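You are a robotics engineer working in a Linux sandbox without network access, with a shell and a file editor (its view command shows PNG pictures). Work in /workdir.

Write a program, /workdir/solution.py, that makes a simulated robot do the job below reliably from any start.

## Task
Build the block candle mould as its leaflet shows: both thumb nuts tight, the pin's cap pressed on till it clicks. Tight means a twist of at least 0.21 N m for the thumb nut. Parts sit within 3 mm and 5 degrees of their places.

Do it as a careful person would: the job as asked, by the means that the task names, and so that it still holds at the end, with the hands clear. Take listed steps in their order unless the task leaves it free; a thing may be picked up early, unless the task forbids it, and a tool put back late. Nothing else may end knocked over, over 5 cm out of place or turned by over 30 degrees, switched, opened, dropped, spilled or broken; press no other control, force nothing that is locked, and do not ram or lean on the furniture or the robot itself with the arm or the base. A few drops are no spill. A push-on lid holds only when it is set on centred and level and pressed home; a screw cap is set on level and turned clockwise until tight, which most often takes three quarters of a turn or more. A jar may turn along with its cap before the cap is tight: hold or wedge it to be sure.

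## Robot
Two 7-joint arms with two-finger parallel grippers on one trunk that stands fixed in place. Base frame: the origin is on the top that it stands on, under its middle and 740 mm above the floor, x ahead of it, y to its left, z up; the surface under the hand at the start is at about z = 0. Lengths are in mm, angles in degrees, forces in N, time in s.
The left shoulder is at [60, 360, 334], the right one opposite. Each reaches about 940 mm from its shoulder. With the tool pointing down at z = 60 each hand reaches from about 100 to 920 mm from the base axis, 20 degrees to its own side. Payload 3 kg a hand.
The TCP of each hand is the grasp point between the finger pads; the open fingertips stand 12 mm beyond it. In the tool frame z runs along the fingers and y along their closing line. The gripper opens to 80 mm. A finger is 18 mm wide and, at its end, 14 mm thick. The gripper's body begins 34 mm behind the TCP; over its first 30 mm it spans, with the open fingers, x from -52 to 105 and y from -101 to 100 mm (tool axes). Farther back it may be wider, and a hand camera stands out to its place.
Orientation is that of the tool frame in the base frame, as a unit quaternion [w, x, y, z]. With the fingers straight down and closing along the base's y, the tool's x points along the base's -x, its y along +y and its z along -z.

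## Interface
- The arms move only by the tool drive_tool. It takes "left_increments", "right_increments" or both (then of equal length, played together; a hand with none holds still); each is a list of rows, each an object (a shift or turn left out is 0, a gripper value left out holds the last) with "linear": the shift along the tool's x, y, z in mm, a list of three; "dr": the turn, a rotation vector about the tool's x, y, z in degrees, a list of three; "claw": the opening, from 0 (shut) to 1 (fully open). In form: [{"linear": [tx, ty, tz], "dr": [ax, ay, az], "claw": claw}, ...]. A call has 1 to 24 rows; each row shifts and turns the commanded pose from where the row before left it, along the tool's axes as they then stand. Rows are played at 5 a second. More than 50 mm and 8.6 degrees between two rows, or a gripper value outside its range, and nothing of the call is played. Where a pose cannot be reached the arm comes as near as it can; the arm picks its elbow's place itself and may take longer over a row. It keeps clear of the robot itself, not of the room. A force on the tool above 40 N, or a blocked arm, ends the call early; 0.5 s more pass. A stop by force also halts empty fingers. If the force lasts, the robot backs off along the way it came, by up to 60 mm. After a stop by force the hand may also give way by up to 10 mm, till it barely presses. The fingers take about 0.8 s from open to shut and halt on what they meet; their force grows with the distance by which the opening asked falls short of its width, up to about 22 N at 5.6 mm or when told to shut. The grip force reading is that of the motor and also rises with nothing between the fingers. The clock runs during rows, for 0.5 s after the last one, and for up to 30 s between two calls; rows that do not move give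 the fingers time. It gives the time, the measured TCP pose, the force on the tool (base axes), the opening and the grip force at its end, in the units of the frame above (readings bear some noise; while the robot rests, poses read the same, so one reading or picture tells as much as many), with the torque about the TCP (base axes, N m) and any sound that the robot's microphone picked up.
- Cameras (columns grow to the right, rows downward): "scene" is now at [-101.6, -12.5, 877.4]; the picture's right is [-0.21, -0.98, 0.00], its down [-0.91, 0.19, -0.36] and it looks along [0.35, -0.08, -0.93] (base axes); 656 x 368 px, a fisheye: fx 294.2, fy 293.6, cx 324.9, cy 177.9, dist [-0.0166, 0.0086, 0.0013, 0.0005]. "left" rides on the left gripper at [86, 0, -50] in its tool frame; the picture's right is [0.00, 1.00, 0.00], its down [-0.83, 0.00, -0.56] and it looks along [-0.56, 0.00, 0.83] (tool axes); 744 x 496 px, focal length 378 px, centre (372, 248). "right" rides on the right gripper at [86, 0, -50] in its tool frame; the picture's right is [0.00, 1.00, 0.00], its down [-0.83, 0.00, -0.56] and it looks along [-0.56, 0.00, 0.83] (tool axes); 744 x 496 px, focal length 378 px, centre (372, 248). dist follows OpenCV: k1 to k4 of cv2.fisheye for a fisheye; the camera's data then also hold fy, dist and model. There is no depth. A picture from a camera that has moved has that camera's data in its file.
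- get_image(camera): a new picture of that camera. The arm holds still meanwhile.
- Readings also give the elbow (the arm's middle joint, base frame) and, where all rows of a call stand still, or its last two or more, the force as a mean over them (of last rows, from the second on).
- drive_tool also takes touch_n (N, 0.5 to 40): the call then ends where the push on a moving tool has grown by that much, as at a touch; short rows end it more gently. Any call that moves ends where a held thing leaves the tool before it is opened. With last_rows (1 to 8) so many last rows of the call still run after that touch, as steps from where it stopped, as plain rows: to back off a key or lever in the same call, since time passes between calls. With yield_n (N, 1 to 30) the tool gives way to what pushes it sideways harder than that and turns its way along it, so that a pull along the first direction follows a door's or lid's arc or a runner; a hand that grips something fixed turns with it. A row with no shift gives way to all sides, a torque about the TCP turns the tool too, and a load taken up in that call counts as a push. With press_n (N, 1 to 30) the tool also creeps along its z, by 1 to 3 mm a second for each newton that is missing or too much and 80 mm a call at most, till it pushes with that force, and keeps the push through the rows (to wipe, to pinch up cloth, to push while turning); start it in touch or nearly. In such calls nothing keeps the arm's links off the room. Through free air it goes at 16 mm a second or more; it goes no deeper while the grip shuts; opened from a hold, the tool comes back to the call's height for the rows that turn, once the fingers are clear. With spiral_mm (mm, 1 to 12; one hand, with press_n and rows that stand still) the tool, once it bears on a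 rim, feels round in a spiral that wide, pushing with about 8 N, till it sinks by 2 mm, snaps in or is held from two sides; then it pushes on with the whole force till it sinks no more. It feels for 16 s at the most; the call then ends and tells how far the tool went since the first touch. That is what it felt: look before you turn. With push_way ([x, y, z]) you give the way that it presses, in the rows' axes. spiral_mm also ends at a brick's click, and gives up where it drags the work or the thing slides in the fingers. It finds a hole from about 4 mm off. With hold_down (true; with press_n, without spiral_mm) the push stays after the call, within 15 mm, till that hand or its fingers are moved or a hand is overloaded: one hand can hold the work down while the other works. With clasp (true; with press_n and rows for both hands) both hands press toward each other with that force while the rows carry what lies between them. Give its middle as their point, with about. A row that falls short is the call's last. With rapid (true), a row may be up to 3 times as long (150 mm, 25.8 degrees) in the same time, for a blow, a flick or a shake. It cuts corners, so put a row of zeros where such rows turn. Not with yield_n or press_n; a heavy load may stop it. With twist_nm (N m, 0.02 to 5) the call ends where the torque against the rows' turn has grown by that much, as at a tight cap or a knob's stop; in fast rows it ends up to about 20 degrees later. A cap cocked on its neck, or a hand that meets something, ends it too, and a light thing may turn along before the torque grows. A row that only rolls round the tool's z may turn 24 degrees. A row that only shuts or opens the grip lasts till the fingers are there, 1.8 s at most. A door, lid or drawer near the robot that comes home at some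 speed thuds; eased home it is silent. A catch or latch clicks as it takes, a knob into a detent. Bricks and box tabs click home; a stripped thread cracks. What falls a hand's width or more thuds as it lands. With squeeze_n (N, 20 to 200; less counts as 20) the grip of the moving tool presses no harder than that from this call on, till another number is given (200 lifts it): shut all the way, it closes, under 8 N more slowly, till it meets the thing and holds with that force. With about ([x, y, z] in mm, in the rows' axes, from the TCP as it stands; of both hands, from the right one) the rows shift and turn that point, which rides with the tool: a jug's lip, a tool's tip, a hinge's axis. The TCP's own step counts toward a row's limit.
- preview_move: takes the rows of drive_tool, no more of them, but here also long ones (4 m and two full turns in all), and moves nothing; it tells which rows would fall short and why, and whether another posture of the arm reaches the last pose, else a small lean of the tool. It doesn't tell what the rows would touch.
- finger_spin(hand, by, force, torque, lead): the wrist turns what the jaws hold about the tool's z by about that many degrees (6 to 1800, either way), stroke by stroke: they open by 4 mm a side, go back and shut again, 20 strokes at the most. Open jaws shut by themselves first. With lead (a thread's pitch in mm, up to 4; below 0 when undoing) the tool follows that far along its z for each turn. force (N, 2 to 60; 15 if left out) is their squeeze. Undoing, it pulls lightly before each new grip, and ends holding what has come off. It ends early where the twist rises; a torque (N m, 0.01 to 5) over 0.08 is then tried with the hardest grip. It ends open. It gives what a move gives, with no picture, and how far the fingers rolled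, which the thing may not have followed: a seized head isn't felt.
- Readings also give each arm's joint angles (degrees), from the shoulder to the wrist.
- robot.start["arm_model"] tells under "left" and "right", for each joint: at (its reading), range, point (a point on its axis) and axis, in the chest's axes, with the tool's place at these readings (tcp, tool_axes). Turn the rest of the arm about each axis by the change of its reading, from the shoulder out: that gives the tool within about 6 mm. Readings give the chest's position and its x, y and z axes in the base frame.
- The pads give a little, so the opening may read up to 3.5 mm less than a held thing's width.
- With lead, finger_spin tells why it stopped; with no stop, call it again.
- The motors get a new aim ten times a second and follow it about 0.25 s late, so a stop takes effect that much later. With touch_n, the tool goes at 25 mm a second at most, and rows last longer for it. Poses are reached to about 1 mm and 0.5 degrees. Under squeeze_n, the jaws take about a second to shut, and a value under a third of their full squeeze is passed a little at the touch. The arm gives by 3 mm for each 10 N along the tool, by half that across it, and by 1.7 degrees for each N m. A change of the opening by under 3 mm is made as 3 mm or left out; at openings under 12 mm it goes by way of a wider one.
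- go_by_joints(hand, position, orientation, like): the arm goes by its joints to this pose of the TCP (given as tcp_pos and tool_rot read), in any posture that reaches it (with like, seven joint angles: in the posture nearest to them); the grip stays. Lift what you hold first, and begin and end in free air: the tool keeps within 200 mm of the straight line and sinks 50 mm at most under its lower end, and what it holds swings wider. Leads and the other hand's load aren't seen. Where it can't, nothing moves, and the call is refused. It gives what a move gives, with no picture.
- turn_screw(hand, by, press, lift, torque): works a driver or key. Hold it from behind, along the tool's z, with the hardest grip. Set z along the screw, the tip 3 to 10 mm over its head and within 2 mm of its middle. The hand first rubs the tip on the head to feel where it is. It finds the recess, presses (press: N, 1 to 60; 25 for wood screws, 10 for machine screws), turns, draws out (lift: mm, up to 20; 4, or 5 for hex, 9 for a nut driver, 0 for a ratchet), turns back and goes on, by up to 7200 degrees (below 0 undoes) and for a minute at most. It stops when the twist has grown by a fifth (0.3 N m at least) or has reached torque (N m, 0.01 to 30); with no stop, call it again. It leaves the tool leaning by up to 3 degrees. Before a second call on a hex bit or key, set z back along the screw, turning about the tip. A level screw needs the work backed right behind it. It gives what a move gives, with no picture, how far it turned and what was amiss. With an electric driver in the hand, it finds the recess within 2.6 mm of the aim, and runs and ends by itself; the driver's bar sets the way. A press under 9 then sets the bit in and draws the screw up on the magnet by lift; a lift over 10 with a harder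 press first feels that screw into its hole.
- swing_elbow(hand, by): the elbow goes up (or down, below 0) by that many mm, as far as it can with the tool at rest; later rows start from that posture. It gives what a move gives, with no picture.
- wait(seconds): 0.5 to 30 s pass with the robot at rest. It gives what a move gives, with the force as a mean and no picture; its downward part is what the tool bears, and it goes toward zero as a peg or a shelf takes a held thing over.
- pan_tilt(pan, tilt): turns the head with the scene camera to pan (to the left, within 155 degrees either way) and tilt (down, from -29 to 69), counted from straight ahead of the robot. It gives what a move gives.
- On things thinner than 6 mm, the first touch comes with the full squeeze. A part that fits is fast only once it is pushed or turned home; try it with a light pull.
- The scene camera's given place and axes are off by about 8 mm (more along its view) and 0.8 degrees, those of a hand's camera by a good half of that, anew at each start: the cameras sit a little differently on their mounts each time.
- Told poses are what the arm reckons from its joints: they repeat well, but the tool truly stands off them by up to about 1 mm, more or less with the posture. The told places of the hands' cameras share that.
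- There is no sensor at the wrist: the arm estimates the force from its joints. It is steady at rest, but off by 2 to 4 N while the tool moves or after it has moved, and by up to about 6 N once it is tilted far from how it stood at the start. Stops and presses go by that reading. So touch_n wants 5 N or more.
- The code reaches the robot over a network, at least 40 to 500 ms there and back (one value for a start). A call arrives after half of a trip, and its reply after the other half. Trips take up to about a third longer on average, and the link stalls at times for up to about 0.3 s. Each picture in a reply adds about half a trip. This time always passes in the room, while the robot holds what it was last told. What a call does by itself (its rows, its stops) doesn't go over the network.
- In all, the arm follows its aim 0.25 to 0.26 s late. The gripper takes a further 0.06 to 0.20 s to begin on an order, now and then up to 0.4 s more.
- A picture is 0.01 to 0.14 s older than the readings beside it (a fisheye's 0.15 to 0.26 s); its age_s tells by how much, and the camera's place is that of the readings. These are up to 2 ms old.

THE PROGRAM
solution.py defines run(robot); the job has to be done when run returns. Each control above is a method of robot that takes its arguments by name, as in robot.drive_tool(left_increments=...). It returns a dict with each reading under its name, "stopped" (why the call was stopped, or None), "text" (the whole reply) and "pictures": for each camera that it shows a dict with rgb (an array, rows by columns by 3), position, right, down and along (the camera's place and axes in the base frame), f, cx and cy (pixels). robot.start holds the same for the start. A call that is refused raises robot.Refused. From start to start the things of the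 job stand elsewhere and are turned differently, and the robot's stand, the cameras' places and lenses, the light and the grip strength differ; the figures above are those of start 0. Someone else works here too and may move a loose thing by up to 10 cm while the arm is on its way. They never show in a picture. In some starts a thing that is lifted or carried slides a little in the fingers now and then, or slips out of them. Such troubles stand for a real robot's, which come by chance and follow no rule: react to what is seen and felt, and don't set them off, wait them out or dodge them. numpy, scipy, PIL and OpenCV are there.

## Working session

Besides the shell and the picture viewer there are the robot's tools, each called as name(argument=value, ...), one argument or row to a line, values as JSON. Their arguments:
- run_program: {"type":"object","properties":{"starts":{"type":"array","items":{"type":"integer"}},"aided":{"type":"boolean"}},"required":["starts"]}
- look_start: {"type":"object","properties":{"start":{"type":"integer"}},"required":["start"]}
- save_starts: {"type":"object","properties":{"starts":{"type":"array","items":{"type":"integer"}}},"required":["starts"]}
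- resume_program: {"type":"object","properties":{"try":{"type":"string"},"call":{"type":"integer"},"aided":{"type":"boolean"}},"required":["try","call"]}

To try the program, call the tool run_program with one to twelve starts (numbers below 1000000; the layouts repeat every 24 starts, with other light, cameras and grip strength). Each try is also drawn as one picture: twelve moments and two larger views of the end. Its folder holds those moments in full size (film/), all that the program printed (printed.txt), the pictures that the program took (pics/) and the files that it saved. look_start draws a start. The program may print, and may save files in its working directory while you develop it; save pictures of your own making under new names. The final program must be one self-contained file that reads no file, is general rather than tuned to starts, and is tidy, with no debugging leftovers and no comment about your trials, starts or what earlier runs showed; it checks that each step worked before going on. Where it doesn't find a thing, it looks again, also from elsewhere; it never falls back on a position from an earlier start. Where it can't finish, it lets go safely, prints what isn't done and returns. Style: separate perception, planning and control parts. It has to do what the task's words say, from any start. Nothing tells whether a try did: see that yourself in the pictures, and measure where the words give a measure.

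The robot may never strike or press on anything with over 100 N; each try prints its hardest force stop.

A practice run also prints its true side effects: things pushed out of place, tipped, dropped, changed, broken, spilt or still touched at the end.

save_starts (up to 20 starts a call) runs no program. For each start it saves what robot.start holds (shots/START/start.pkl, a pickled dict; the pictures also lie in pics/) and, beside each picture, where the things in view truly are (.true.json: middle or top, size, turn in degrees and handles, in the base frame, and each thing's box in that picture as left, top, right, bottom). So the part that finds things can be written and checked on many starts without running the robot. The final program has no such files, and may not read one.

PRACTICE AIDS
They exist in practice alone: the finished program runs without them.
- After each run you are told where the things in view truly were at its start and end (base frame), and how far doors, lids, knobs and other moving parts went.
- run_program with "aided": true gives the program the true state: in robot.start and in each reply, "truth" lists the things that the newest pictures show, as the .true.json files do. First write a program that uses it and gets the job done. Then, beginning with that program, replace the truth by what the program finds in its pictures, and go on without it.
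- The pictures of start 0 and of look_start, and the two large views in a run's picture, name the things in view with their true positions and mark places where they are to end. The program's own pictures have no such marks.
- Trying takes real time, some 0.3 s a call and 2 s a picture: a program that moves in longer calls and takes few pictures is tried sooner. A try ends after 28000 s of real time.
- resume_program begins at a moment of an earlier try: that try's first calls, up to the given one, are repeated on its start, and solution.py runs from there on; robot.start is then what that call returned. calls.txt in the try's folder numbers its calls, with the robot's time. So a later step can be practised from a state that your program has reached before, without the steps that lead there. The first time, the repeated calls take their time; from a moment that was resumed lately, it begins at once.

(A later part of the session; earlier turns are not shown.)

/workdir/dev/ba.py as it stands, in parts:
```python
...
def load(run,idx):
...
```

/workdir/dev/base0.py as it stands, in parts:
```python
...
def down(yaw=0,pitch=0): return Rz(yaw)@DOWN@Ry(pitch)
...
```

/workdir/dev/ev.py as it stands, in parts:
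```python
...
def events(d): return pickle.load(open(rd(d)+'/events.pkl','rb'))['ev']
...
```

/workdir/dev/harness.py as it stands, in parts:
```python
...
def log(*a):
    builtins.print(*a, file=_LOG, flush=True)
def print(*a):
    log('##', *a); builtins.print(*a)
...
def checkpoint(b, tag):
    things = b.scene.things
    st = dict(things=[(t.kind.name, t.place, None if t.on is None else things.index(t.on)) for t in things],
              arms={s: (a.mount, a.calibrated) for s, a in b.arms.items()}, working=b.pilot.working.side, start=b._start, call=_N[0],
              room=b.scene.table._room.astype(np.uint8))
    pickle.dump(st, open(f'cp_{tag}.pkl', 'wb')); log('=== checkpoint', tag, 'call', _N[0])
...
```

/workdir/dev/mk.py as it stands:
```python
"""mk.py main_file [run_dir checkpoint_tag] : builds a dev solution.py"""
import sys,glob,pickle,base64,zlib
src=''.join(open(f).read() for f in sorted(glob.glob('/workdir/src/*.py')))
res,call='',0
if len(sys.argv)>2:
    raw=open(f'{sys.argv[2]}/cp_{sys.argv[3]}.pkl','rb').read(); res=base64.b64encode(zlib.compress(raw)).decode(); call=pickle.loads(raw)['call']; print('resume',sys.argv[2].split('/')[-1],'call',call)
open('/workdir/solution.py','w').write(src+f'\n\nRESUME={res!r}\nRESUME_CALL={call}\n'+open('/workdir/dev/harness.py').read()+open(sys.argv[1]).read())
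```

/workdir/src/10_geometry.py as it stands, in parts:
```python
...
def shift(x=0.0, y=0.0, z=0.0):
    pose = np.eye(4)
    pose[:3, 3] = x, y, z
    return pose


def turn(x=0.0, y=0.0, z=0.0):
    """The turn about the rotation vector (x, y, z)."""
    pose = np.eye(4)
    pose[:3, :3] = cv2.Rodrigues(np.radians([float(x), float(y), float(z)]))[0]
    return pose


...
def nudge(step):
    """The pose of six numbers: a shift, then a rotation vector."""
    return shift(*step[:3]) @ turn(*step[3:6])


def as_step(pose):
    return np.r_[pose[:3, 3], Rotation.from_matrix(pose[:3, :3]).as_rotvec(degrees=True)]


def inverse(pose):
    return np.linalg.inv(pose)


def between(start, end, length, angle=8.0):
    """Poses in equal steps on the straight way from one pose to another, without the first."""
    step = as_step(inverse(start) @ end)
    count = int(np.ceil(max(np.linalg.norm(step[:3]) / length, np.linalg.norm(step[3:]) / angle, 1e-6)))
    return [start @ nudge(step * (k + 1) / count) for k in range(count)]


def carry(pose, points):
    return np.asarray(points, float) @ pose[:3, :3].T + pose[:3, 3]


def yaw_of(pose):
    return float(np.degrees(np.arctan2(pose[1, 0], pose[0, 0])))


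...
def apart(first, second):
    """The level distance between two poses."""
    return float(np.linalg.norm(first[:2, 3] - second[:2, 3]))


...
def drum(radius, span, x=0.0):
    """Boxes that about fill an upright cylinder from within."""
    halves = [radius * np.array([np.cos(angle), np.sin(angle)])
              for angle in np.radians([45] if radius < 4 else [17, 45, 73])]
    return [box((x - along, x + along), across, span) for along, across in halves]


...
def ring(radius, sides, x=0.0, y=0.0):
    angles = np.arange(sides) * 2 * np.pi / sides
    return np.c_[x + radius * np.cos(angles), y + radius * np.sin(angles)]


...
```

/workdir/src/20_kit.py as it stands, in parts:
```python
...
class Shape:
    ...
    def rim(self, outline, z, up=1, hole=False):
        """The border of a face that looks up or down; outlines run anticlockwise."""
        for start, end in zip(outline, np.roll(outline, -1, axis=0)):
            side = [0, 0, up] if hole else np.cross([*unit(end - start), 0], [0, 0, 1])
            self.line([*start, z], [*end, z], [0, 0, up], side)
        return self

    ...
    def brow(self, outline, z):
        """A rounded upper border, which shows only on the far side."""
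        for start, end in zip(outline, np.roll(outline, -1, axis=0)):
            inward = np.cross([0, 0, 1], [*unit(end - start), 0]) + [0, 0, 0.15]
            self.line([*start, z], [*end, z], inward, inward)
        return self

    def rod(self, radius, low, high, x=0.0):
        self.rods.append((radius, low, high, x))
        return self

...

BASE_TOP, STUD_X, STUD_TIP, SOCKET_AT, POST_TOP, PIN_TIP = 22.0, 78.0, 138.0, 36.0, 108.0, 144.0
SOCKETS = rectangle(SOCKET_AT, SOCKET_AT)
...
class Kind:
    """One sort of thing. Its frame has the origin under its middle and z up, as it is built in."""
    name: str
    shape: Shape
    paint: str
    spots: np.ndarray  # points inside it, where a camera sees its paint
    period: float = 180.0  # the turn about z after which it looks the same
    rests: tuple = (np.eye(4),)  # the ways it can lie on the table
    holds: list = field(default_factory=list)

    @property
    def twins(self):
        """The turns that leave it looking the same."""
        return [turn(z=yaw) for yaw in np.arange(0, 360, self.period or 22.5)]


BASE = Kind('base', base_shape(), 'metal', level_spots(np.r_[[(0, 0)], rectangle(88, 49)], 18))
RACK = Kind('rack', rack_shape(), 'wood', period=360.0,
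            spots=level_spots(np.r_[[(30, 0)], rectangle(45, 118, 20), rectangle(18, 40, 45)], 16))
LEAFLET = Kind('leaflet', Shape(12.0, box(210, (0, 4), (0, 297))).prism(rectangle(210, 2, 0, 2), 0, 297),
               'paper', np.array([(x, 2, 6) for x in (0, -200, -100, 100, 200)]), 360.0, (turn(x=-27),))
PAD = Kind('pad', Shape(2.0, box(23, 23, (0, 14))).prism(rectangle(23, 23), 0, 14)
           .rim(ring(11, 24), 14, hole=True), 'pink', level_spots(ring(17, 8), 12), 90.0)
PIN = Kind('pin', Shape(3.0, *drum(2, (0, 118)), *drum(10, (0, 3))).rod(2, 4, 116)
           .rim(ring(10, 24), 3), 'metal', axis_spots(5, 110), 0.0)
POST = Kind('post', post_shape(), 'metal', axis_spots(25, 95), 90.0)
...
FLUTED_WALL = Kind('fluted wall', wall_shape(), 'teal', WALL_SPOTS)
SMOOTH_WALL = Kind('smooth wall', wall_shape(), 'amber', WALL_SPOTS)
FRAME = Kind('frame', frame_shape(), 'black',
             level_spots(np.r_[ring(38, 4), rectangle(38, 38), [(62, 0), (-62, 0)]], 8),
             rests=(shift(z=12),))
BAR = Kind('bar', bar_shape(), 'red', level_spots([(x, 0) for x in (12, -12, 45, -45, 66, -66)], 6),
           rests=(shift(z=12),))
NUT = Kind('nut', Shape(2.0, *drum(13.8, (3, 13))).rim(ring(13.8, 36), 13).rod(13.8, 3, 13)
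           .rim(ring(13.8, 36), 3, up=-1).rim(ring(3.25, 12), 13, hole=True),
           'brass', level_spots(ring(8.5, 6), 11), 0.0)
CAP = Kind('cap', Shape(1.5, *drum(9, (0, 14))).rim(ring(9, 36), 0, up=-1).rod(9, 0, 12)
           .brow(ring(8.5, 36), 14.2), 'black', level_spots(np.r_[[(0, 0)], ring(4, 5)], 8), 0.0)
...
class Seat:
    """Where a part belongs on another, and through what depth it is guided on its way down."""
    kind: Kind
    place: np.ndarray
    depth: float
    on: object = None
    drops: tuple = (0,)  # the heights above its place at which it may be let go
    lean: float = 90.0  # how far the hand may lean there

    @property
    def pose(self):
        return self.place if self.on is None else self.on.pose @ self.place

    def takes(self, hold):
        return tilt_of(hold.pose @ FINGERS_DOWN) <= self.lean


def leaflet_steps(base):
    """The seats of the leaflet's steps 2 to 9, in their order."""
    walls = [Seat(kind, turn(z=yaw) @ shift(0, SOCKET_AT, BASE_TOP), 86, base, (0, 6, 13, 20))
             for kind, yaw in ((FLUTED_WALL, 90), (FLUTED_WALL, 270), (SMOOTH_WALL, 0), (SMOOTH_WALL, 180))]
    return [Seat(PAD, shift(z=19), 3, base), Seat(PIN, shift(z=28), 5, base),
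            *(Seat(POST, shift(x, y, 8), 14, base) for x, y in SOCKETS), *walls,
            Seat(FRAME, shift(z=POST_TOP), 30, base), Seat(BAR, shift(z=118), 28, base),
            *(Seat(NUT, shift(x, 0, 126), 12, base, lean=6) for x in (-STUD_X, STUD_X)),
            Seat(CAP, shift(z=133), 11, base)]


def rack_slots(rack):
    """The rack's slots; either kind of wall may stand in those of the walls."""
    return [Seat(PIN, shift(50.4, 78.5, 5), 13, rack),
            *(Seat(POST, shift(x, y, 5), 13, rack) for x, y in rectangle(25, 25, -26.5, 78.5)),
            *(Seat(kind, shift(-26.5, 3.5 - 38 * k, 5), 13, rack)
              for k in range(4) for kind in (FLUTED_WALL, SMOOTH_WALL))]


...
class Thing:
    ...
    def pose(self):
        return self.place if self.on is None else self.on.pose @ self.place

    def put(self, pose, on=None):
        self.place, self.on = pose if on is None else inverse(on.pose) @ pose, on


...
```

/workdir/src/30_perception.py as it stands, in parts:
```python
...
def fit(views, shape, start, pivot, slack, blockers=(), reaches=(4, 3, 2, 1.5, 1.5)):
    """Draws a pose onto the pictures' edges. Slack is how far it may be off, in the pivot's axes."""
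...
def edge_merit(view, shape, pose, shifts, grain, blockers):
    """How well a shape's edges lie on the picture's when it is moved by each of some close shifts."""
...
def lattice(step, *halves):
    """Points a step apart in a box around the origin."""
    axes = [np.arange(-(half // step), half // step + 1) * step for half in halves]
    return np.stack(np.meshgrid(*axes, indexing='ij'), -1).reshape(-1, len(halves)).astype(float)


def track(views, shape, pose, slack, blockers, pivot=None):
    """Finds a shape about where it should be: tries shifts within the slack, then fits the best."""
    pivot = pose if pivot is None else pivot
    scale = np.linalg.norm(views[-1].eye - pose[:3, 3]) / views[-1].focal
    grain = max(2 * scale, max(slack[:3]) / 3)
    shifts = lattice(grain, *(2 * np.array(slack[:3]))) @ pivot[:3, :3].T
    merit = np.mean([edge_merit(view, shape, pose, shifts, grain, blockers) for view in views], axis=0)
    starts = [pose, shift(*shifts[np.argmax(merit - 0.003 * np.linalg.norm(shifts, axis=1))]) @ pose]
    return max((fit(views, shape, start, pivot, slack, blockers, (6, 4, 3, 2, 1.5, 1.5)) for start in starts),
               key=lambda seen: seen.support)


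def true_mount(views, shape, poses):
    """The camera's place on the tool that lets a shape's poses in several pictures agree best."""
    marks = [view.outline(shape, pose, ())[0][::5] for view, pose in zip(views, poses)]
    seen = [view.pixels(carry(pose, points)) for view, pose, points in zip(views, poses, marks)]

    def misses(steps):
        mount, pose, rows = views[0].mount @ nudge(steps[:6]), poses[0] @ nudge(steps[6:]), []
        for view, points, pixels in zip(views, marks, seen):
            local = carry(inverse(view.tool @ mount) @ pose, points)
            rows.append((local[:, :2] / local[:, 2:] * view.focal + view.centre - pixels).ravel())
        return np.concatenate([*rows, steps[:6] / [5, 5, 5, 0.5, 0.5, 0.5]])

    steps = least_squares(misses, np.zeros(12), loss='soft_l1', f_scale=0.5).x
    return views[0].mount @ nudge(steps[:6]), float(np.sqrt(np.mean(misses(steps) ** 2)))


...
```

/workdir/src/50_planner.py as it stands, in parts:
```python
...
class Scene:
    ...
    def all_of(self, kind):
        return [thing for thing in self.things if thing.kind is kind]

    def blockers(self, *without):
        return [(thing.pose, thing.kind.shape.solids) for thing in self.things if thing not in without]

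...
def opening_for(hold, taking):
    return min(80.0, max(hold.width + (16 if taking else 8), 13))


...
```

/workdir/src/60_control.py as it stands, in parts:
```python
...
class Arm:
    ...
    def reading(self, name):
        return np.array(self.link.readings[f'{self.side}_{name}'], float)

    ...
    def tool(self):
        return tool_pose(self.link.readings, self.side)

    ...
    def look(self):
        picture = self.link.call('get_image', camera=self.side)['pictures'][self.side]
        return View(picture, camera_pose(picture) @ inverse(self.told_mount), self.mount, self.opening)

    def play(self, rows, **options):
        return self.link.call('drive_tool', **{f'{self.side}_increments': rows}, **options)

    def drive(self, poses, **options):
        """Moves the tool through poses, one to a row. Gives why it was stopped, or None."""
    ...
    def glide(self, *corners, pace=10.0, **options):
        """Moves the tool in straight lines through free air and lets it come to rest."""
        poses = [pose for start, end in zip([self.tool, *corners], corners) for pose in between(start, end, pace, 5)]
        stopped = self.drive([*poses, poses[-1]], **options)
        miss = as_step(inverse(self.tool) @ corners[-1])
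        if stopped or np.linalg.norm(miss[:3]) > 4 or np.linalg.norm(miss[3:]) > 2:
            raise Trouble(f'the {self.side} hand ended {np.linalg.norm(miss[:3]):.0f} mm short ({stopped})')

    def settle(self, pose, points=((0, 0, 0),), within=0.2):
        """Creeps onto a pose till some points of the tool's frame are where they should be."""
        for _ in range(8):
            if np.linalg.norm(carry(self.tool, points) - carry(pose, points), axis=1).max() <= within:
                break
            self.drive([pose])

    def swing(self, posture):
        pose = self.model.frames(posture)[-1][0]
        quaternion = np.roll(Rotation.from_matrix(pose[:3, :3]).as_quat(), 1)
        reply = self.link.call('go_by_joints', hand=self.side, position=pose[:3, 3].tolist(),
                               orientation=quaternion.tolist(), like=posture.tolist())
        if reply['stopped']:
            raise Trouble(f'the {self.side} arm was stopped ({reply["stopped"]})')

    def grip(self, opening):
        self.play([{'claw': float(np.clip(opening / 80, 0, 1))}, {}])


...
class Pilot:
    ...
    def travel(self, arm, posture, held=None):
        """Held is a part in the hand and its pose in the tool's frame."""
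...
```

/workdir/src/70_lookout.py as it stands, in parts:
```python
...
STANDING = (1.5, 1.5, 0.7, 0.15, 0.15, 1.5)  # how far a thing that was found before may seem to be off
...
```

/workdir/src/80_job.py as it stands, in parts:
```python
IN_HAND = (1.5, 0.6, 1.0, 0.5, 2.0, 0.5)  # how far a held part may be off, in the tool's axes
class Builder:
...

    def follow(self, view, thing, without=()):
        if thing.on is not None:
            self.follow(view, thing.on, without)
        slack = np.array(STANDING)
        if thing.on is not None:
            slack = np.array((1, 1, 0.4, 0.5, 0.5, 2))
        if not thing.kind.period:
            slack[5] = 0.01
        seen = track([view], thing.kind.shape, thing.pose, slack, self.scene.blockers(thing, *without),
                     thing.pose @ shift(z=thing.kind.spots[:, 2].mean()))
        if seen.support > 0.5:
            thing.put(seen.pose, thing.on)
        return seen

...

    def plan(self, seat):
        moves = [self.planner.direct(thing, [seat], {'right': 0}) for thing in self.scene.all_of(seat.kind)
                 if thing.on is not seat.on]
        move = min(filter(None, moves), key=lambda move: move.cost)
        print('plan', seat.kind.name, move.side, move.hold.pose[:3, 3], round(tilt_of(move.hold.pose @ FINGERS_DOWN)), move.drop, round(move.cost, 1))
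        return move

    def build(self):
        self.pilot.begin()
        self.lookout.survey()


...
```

```bash
cd /workdir; export OMP_NUM_THREADS=1; python3 - <<'E'
p='src/30_perception.py'; s=open(p).read()
a=s.index("def track("); b=s.index("def true_mount")
s=s[:a]+'''def track(views, shape, pose, slack, blockers, pivot=None):
    """Finds a shape about where it should be: tries poses within twice the slack, then fits the best."""
    pivot = pose if pivot is None else pivot
    corners = carry(inverse(pivot) @ pose, shape.corners)
    levers = np.radians([np.linalg.norm(np.delete(corners, axis, 1), axis=1).max() for axis in range(3)])
    spans = 2 * np.r_[slack[:3], levers * slack[3:]]
    grain = max(2.5 * np.linalg.norm(views[-1].eye - pose[:3, 3]) / views[-1].focal, spans.max() / 6.1)
    shifts, trials = lattice(grain, *spans[:3]) @ pivot[:3, :3].T, []
    for swing in lattice(grain, *spans[3:]):
        turned = pivot @ turn(*swing / levers) @ inverse(pivot) @ pose
        merit = np.mean([edge_merit(view, shape, turned, shifts, grain, blockers) for view in views], axis=0)
        merit -= 0.02 * (np.linalg.norm(shifts, axis=1) + np.linalg.norm(swing)) / spans.max()
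        trials.append((merit.max(), shift(*shifts[merit.argmax()]) @ turned))
    starts = [pose, *(start for _, start in sorted(trials, key=lambda trial: -trial[0])[:2])]
    return max((fit(views, shape, start, pivot, slack, blockers, (6, 4, 3, 2, 1.5, 1.5)) for start in starts),
               key=lambda seen: seen.support)


'''+s[b:]
open(p,'w').write(s)
p='src/20_kit.py'; s=open(p).read()
s=s.replace('''*drum(10, (0, 3))).rod(2, 4, 116)
           .rim(ring(10, 24), 3)''','''*drum(10, (0, 5))).rod(2, 6, 117)
           .rim(ring(10, 24), 5).rim(ring(10, 24), 0, up=-1).brow(ring(1.9, 16), 117.7)''')
s=s.replace("shift(x, y, 8), 14","shift(x, y, 7.5), 14.5").replace("108.0, 144.0","107.5, 146.0")
a=s.index("def leaflet_steps"); b=s.index("def rack_slots")
s=s[:a]+'''def leaflet_steps(base):
    """The seats of the leaflet's steps 2 to 9, in their order."""
    pad = Seat(PAD, shift(z=19), 3, base)
    pin = Seat(PIN, shift(z=28), 5, base, guides=[pad])
    posts = [Seat(POST, shift(x, y, 7.5), 14.5, base) for x, y in SOCKETS]
    walls = [Seat(kind, turn(z=90 * k) @ shift(0, -SOCKET_AT, BASE_TOP), POST_TOP - BASE_TOP, base,
                  drops=(0, 6, 13, 20), guides=[posts[k], posts[(k + 1) % 4]])
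             for kind, k in ((FLUTED_WALL, 1), (FLUTED_WALL, 3), (SMOOTH_WALL, 0), (SMOOTH_WALL, 2))]
    return [pad, pin, *posts, *walls, Seat(FRAME, shift(z=108), 30, base), Seat(BAR, shift(z=118), 20, base),
            *(Seat(NUT, shift(x, 0, 126), 12, base, lean=6) for x in (-STUD_X, STUD_X)),
            Seat(CAP, shift(z=135), 11, base, guides=[pin])]


'''+s[b:]
s=s.replace('''    lean: float = 90.0  # how far the hand may lean there
''','''    lean: float = 90.0  # how far the hand may lean there
    guides: list = field(default_factory=list)  # the seats of the parts whose tops lead it in
    part: object = None  # what sits in it
''')
s=s.replace('''    def takes(self, hold):''','''    @property
    def mouth(self):
        """Its pose, moved as far as the tops of its guides stand off their own places."""
        if not self.guides:
            return self.pose
        tops = [[0, 0, guide.kind.shape.corners[:, 2].max()] for guide in self.guides]
        due = np.array([carry(guide.pose, top) for guide, top in zip(self.guides, tops)])[:, :2] @ [1, 1j]
        seen = np.array([carry(guide.part.pose, top) for guide, top in zip(self.guides, tops)])[:, :2] @ [1, 1j]
        off = (seen - due).mean()
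        yaw = np.angle((seen[-1] - seen[0]) * np.conj(due[-1] - due[0]), deg=True) if len(due) > 1 else 0
        return shift(off.real, off.imag) @ self.pose @ turn(z=yaw)

    def takes(self, hold):''')
open(p,'w').write(s)
p='src/60_control.py'; s=open(p).read()
a=s.index("    def settle("); b=s.index("    def swing")
s=s[:a]+'''    def approach(self, pose, points, within=0.35):
        """Comes down onto a pose, anew till some points of the tool's frame are plumb over their aims.

        The joints stick on short steps, so each correction is made on a way up and down again.
        """
        for _ in range(6):
            miss = np.linalg.norm((carry(self.tool, points) - carry(pose, points))[:, :2], axis=1).max()
            if miss <= within:
                break
            aim = self.tool @ nudge((1 if miss > 1 else 0.7) * as_step(inverse(self.tool) @ pose))
            self.drive([shift(z=height) @ aim for height in (3, 6, 4, 2, 0)])

    def sink(self, depth, pace=2.0, **options):
        """Moves straight down. Gives by how much the hand fell short."""
        goal = shift(z=-depth) @ self.tool
        self.drive(between(self.tool, goal, pace), **options)
        return self.tool[2, 3] - goal[2, 3]

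    def feel(self, reach, force):
        """Presses down and feels round in a spiral for a hole."""
        return self.play([{}] * 2, press_n=force, spiral_mm=reach, push_way=(-self.tool[2, :3]).tolist())

'''+s[b:]
open(p,'w').write(s)
p='src/80_job.py'; s=open(p).read()
a=s.index("    def follow("); b=s.index("    def plan(")
s=s[:a]+'''    def follow(self, views, thing, deep=True):
        if thing.on is not None and deep:
            self.follow(views, thing.on)
        slack = np.array(STANDING)
        if thing.on is not None:
            slack = np.array((0.7, 0.7, 0.4, 3.5, 3.5, 2) if thing.kind is PIN and thing.on.kind is BASE else (0.7, 0.7, 0.4, 0.5, 0.5, 1.5))
        if not thing.kind.period:
            slack[5] = 0.01
        seen = track(views, thing.kind.shape, thing.pose, slack, self.scene.blockers(thing))
        if seen.support > 0.5:
            thing.put(seen.pose, thing.on)
        return seen

    def fetch(self, move):
        arm, thing = self.arms[move.side], move.thing
        arm.grip(opening_for(move.hold, True))
        self.pilot.travel(arm, move.fetch.posture)
        planned = thing.pose
        gate, above, rise, work = move.fetch.poses
        arm.play([{}])
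        self.follow([arm.look()], thing)
        arm.glide(thing.pose @ inverse(planned) @ above, pace=25)
        self.follow([arm.look()], thing)
        arm.glide(thing.pose @ inverse(planned) @ rise)
        self.follow([arm.look()], thing)
        arm.glide(shift(z=10) @ thing.pose @ move.hold.pose, thing.pose @ move.hold.pose, pace=4, touch_n=8)
        arm.grip(0)
        in_hand = inverse(arm.tool) @ thing.pose
        log('gripped', thing.kind.name, arm.opening)
        arm.glide(shift(z=20) @ arm.tool, pace=5)
        arm.glide(above, gate, pace=25)
        return self.in_hand(arm.look(), thing, in_hand)

    def in_hand(self, view, thing, in_hand):
        seen = track([view], thing.kind.shape, view.tool @ in_hand, IN_HAND, self.scene.blockers(thing), view.tool)
        thing.put(seen.pose)
        return inverse(view.tool) @ seen.pose

    def hover(self, move, in_hand, top):
        arm, thing, seat = self.arms[move.side], move.thing, move.seat
        self.pilot.travel(arm, move.bring.posture, (thing, in_hand))
        gate, above, rise, work = move.bring.poses
        arm.glide(above, pace=25)
        for height in (top + 20, top + 7, None):
            view = arm.look()
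            thing.put(view.tool @ in_hand)
            self.follow([view], seat.on)
            for guide in seat.guides:
                self.follow([view], guide.part, False)
            in_hand = self.in_hand(view, thing, in_hand)
            if not thing.kind.period:
                in_hand = in_hand @ turn(z=yaw_of(inverse(view.tool @ in_hand) @ seat.pose @ move.twin))
            if height:
                arm.glide(shift(z=height) @ seat.mouth @ move.twin @ inverse(in_hand), pace=6)
        return in_hand

    def enter(self, arm, home, depth, foot):
        arm.glide(shift(z=depth + 1.5) @ home, pace=2)
        arm.approach(shift(z=depth + 1.5) @ home, foot)
        short = arm.sink(arm.tool[2, 3] - home[2, 3] - max(depth - 3.5, -0.5))
        print('  probe short', round(short, 1), arm.reading('wrist_force'))
        if short > 1.5:
            reply = arm.feel(2.5, 8)
            print('  spiral', as_step(inverse(home) @ arm.tool), reply['text'].split('\\n')[-1][:300])

    def bring(self, move, in_hand):
        arm, thing, seat = self.arms[move.side], move.thing, move.seat
        in_hand = self.hover(move, in_hand, seat.depth)
        home = seat.mouth @ move.twin @ inverse(in_hand)
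        foot = carry(in_hand, thing.kind.shape.corners[thing.kind.shape.corners[:, 2] < 4] * bool(thing.kind.period))
        self.enter(arm, home, seat.depth, foot)
        arm.sink(arm.tool[2, 3] - home[2, 3] - (move.drop or -3), 3, touch_n=7)
        print('  down', round(arm.tool[2, 3] - home[2, 3], 1), arm.reading('wrist_force'))
        thing.put(seat.mouth @ move.twin, seat.on)
        seat.part = thing
        return home

    def leave(self, move):
        arm = self.arms[move.side]
        gate, above, rise, work = move.bring.poses
        arm.grip(opening_for(move.hold, False))
        arm.glide(shift(z=25) @ arm.tool, pace=6)
        self.follow([arm.look()], move.thing)
        arm.glide(above, gate, pace=25)
        self.follow([arm.look()], move.thing)
        print('  sits', as_step(inverse(move.seat.pose @ move.twin) @ move.thing.pose))

'''+s[b:]
open(p,'w').write(s)
E
cat > dev/m_steps.py <<'E'
def dev_main(b, st):
    if not st: b.build(); checkpoint(b, 'survey')
    base = b.scene.all_of(BASE)[0]; steps = leaflet_steps(base)
    for seat in steps:
        seat.part = next((t for t in b.scene.all_of(seat.kind) if t.on is base and apart(t.pose, seat.pose) < 8), None)
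    for k, seat in list(enumerate(steps))[:LAST]:
        if seat.part: continue
        move = b.plan(seat)
        h = b.fetch(move); b.bring(move, h); b.leave(move); checkpoint(b, k + 1)
LAST = 11
E
cat > dev/tr.py <<'E'
import pickle,sys,glob
T=pickle.load(open(sorted(glob.glob(f'/workdir/runs/{sys.argv[1]}*'))[0]+'/events.pkl','rb'))['truth']; lo=int(sys.argv[3]) if len(sys.argv)>3 else 0; hi=int(sys.argv[4]) if len(sys.argv)>4 else 9e9; seen=set()
for n,t in T:
    k=(t['name'],tuple(t['centre']),t.get('tilt'),t.get('yaw'))
    if sys.argv[2] in t['name'] and k not in seen:
        seen.add(k)
        if lo<=n<=hi: print(n,[int(x) for x in k[1]],'t',k[2],'y',k[3],end='; ')
print()
E
python3 dev/mk.py dev/m_steps.py runs/013_start2 survey
```

```text
resume 013_start2 call 37
```

resume_program(
  try="013_start2",
  call=37,
  aided=true,
)

```text
start 2: the program ran to its end; ended at 528 s after 283 calls; force stops 0; side effects: bm wall4 is still touched; picture: runs/018_start2/film.png
truly, at the start (base frame, mm): mould base middle [385.0, -112.0, 69.0], turned 91.0 degrees; mould pad middle [167.0, -217.0, 7.0], turned -82.0 degrees; corner post middle [456.0, 151.0, 55.0], turned -86.0 degrees; corner post middle [460.0, 101.0, 55.0], turned -86.0 degrees; corner post middle [406.0, 147.0, 55.0], turned -86.0 degrees; corner post middle [410.0, 97.0, 55.0], turned -86.0 degrees; fluted mould wall middle [359.0, 118.0, 48.0], turned -86.0 degrees; fluted mould wall middle [321.0, 115.0, 48.0], turned -86.0 degrees; smooth mould wall middle [283.0, 112.0, 48.0], turned -86.0 degrees; smooth mould wall middle [245.0, 110.0, 48.0], turned -86.0 degrees; top frame middle [393.0, -332.0, 17.0], turned -80.0 degrees; centring bar middle [306.0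, -347.0, 16.0], turned -80.0 degrees; thumb nut middle [156.0, -146.0, 7.0], turned -146.0 degrees; thumb nut middle [284.0, -118.0, 7.0], turned -96.0 degrees; mould leaflet middle [628.0, -55.0, 133.0], turned -92.0 degrees; light switch rocker middle [785.0, -250.0, 453.0], turned to 7.0 degrees (shut -7.0, open 7.0)
truly, at the end (base frame, mm): mould base middle [385.0, -112.0, 69.0], turned 91.0 degrees; mould pad middle [384.0, -112.0, 26.0], turned -89.0 degrees; wick pin middle [444.0, -128.0, 22.0], turned -46.0 degrees; corner post middle [348.0, -77.0, 57.0], turned 2.0 degrees; corner post middle [350.0, -149.0, 57.0], turned -89.0 degrees; corner post middle [422.0, -147.0, 57.0], turned 2.0 degrees; corner post middle [420.0, -76.0, 57.0], turned 91.0 degrees; fluted mould wall middle [384.0, -76.0, 64.0], turned -179.0 degrees; fluted mould wall middle [386.0, -149.0, 64.0], turned 1.0 degrees; smooth mould wall middle [283.0, 112.0, 48.0], turned -86.0 degrees; smooth mould wall middle [244.0, 110.0, 290.0], turned -86.0 degrees; top frame middle [393.0, -332.0, 17.0], turned -80.0 degrees; centring bar middle [306.0, -347.0, 16.0], turned -80.0 degrees; thumb nut middle [156.0, -146.0, 7.0], turned -146.0 degrees; thumb nut middle [284.0, -118.0, 7.0], turned -96.0 degrees; pin cap middle [231.0, -212.0, 8.0], turned -80.0 degrees
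truly, parts that move: light switch rocker turns from -7 (shut) to 7 (open) degrees: 7 at the start, 7 to 7 on the way, 7 at the end
plan pad right [15.    0.   19.39] 30 0 4.1
  probe short 0.0 [ 0.4 -1.8  0.7]
  down -1.6 [-1.  -2.3  4.5]
  sits [-0.9  -0.03 -0.3  -0.07  0.34  0.17]
plan pin right [  0.   0. 110.] 0 0 0.4
  probe short -0.6 [0.3 0.5 1.5]
  down 0.3 [0.5 0.1 2.4]
  sits [-0.1 -0.3  0.   0.  -0.  -0. ]
plan post right [ 0.  0. 89.] 0 0 0.6
  probe short -0.8 [ 0.5  2.3 -0.3]
  down 0.6 [-0.5  2.2  1.8]
  sits [ 0.87  0.31  0.01 -0.06 -0.5   0.51]
plan post right [ 0.  0. 89.] 0 0 0.3
  probe short 0.0 [-0.3  2.7  1.2]
  down 0.2 [-0.2  1.9  0.5]
  sits [-0.54  0.4   0.02 -0.03  0.2   0.22]
plan post right [ 0.  0. 89.] 0 0 0.7
  probe short 0.1 [0.4 0.5 1.8]
  down 0.4 [1.5 1.4 2.6]
  sits [ 0.5  -0.61 -0.05 -0.11 -0.22  0.43]
plan post right [ 0.  0. 89.] 0 0 0.6
  probe short -0.1 [0.2 0.5 1. ]
  down 0.3 [0.8 2.3 0.3]
  sits [ 0.08 -0.16 -0.07  0.11 -0.07  0.51]
plan fluted wall right [ 0.  0. 82.] 0 13 0.6
  probe short -0.4 [ 0.3 -0.1 -0.3]
  down 12.6 [-0.2  0.   1.7]
  sits [-0.29  0.35  0.13 -0.    0.45 -0.36]
plan fluted wall right [14.5 -0.  82. ] 0 13 1.0
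  probe short -0.4 [0.4 0.9 1.3]
  down 12.5 [-0.5  1.6  0.6]
  sits [-0.28 -0.37  0.18  0.21  0.14 -0.07]
plan smooth wall right [ 0.  0. 82.] 0 13 0.8
ave(move); checkpoint(b, k + 1)
                       ~~~~~~~^^^^^^^^^
  File "solution.py", line 1381, in bring
    in_hand = self.hover(move, in_hand, seat.depth)
  File "solution.py", line 1354, in hover
    self.pilot.travel(arm, move.bring.posture, (thing, in_hand))
    ~~~~~~~~~~~~~~~~~^^^^^^^^^^^^^^^^^^^^^^^^^^^^^^^^^^^^^^^^^^^
  File "solution.py", line 1224, in travel
    arm.swing(stage)
    ~~~~~~~~~^^^^^^^
  File "solution.py", line 1188, in swing
    reply = self.link.call('go_by_joints', hand=self.side, position=pose[:3, 3].tolist(),
                           orientation=quaternion.tolist(), like=posture.tolist())
  File "solution.py", line 1433, in _logged
    r = _call(self, name, **kw)
  File "solution.py", line 1108, in call
    raise Trouble(f'{name} was refused: {refusal}') from None
<run_path>.Trouble: go_by_joints was refused: it found no way there; nothing moved
```

```bash
cd /workdir; python3 dev/tr.py 018 "wick" 95; awk '/plan pin/,/checkpoint 2/' runs/018_start2/log.txt | cut -c1-165 | tail -22; grep -B3 REFUSED runs/018_start2/log.txt | cut -c1-420
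```

```text
96 [382, -112, 94] t 2 y 159.0; 97 [382, -111, 95] t 2 y 159.0; 98 [382, -112, 88] t 1 y 159.0; 100 [445, -128, 22] t 108 y -45.0; 132 [444, -128, 22] t 108 y -45.0; 299 [444, -128, 22] t 108 y -46.0; 
94 151s drive r 4  p [ 382.5 -111.4  149.1] z [0.01 0.  ] F [0.6 0.1 0.6] M [ 0.07 -0.1   0.01] w 4.0   
95 image right
   track 27 base [95] d [ 0.07  0.26  0.24 -0.01 -0.02  0.01] z -0.1 sup 0.85 498
   track 28 pad [95] d [-0.08 -0.01  0.08 -0.03  0.68 -0.1 ] z 18.8 sup 0.83 136
   track 29 pin [95] d [ 0.34  0.03 -1.17  0.02  0.97 -0.  ] z 38.0 sup 0.93 94
96 153s drive r 4  p [ 380.5 -110.5  145.6] z [ 0.03 -0.01] F [0.3 1.3 1.1] M [ 0.14 -0.12  0.  ] w 4.0   
97 155s drive r 5  p [ 380.7 -110.2  146. ] z [ 0.03 -0.01] F [0.2 1.7 0.6] M [-0.04 -0.07 -0.23] w 4.0   
98 156s drive r 3  p [ 380.5 -110.7  139.9] z [ 0.03 -0.01] F [0.3 0.5 1.5] M [-0.09 -0.07  0.01] w 4.0   
##   probe short -0.6 [0.3 0.5 1.5]
99 157s drive r 2 {'touch_n': 7} p [ 381.  -110.5  139.3] z [ 0.03 -0.01] F [0.5 0.1 2.4] M [ 0.08 -0.14 -0.22] w 4.0  stopped in row 2 (right hand): the force on th
##   down 0.3 [0.5 0.1 2.4]
100 159s drive r 2  p [ 380.3 -110.6  139.4] z [ 0.03 -0.01] F [ 1.1 -0.3  1.7] M [-0.02 -0.04 -0.03] w 13.0   
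101 160s drive r 6  p [ 380.5 -110.7  164.3] z [ 0.03 -0.01] F [1.  1.4 2.1] M [-0.06 -0.15 -0.04] w 13.0   
102 image right
   track 30 base [102] d [ 0.   -0.09 -0.09 -0.02 -0.01  0.02] z -0.2 sup 0.86 495
   track 31 pin [102] d [ 0.84  0.14  0.12 -2.91  4.61 -0.02] z 27.9 sup 0.42 107
103 164s drive r 9  p [ 384.2 -112.9  330.3] z [0. 0.] F [-1.   0.7  1.4] M [-0.07 -0.28  0.03] w 13.0 [ 28 -25   8 144   4  60  56]  
104 image right
   track 32 base [104] d [ 0.08 -0.22 -0.3   0.07  0.03 -0.06] z -0.5 sup 0.89 430
   track 33 pin [104] d [-0.08 -0.92  0.01 -0.76 -0.12  0.  ] z 27.5 sup 0.44 112
##   sits [-0.1 -0.3  0.   0.  -0.  -0. ]
=== checkpoint 2 call 104
318 526s drive r 11  p [243.3 110.3 330.7] z [ 0.01 -0.01] F [-0.9  2.4  1.7] M [-0.18 -0.37  0.01] w 3.5 [ -34   25  109  126  -26   66 -186]  
319 image right
   track 154 smooth wall [319] d [ 0.41  0.27 -1.15 -0.4   0.35  0.07] z 247.4 sup 0.98 53
REFUSED go_by_joints {'hand': 'right', 'position': [360.29683527510304, 114.99926638451453, 337.6893866904014], 'orientation': [0.031854235503579284, 0.9694810442642233, 0.23248970568577124, 0.07099541705615277], 'like': [3.3522357248515213, 1.2457320168949781, 56.96410788211098, 117.67775488223342, -11.055136307945927, 59.18020497620625, -141.21437923854702]} go_by_joints was refused: it found no way there; nothing 
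```

```bash
cd /workdir; ls; wc -l src/*.py dev/*.py
```

```text
dev
pics
runs
shots
solution.py
src
start0
tmp
   121 src/10_geometry.py
   278 src/20_kit.py
   291 src/30_perception.py
   130 src/40_arm_model.py
   271 src/50_planner.py
   134 src/60_control.py
    71 src/70_lookout.py
   118 src/80_job.py
    53 dev/ba.py
    51 dev/base0.py
    25 dev/dims.py
    23 dev/env.py
    19 dev/ev.py
    71 dev/harness.py
    11 dev/lay.py
    17 dev/m_servo.py
    10 dev/m_steps.py
     2 dev/m_survey.py
   106 dev/meas.py
    51 dev/meas2.py
    14 dev/meas3.py
     7 dev/mk.py
    12 dev/mont.py
    19 dev/p_over.py
    26 dev/p_self.py
    22 dev/t_find.py
    16 dev/t_fit.py
     9 dev/t_kin.py
    14 dev/t_plan.py
    25 dev/t_reach.py
     7 dev/t_tab.py
     8 dev/tr.py
    21 dev/world.py
  2053 total
```

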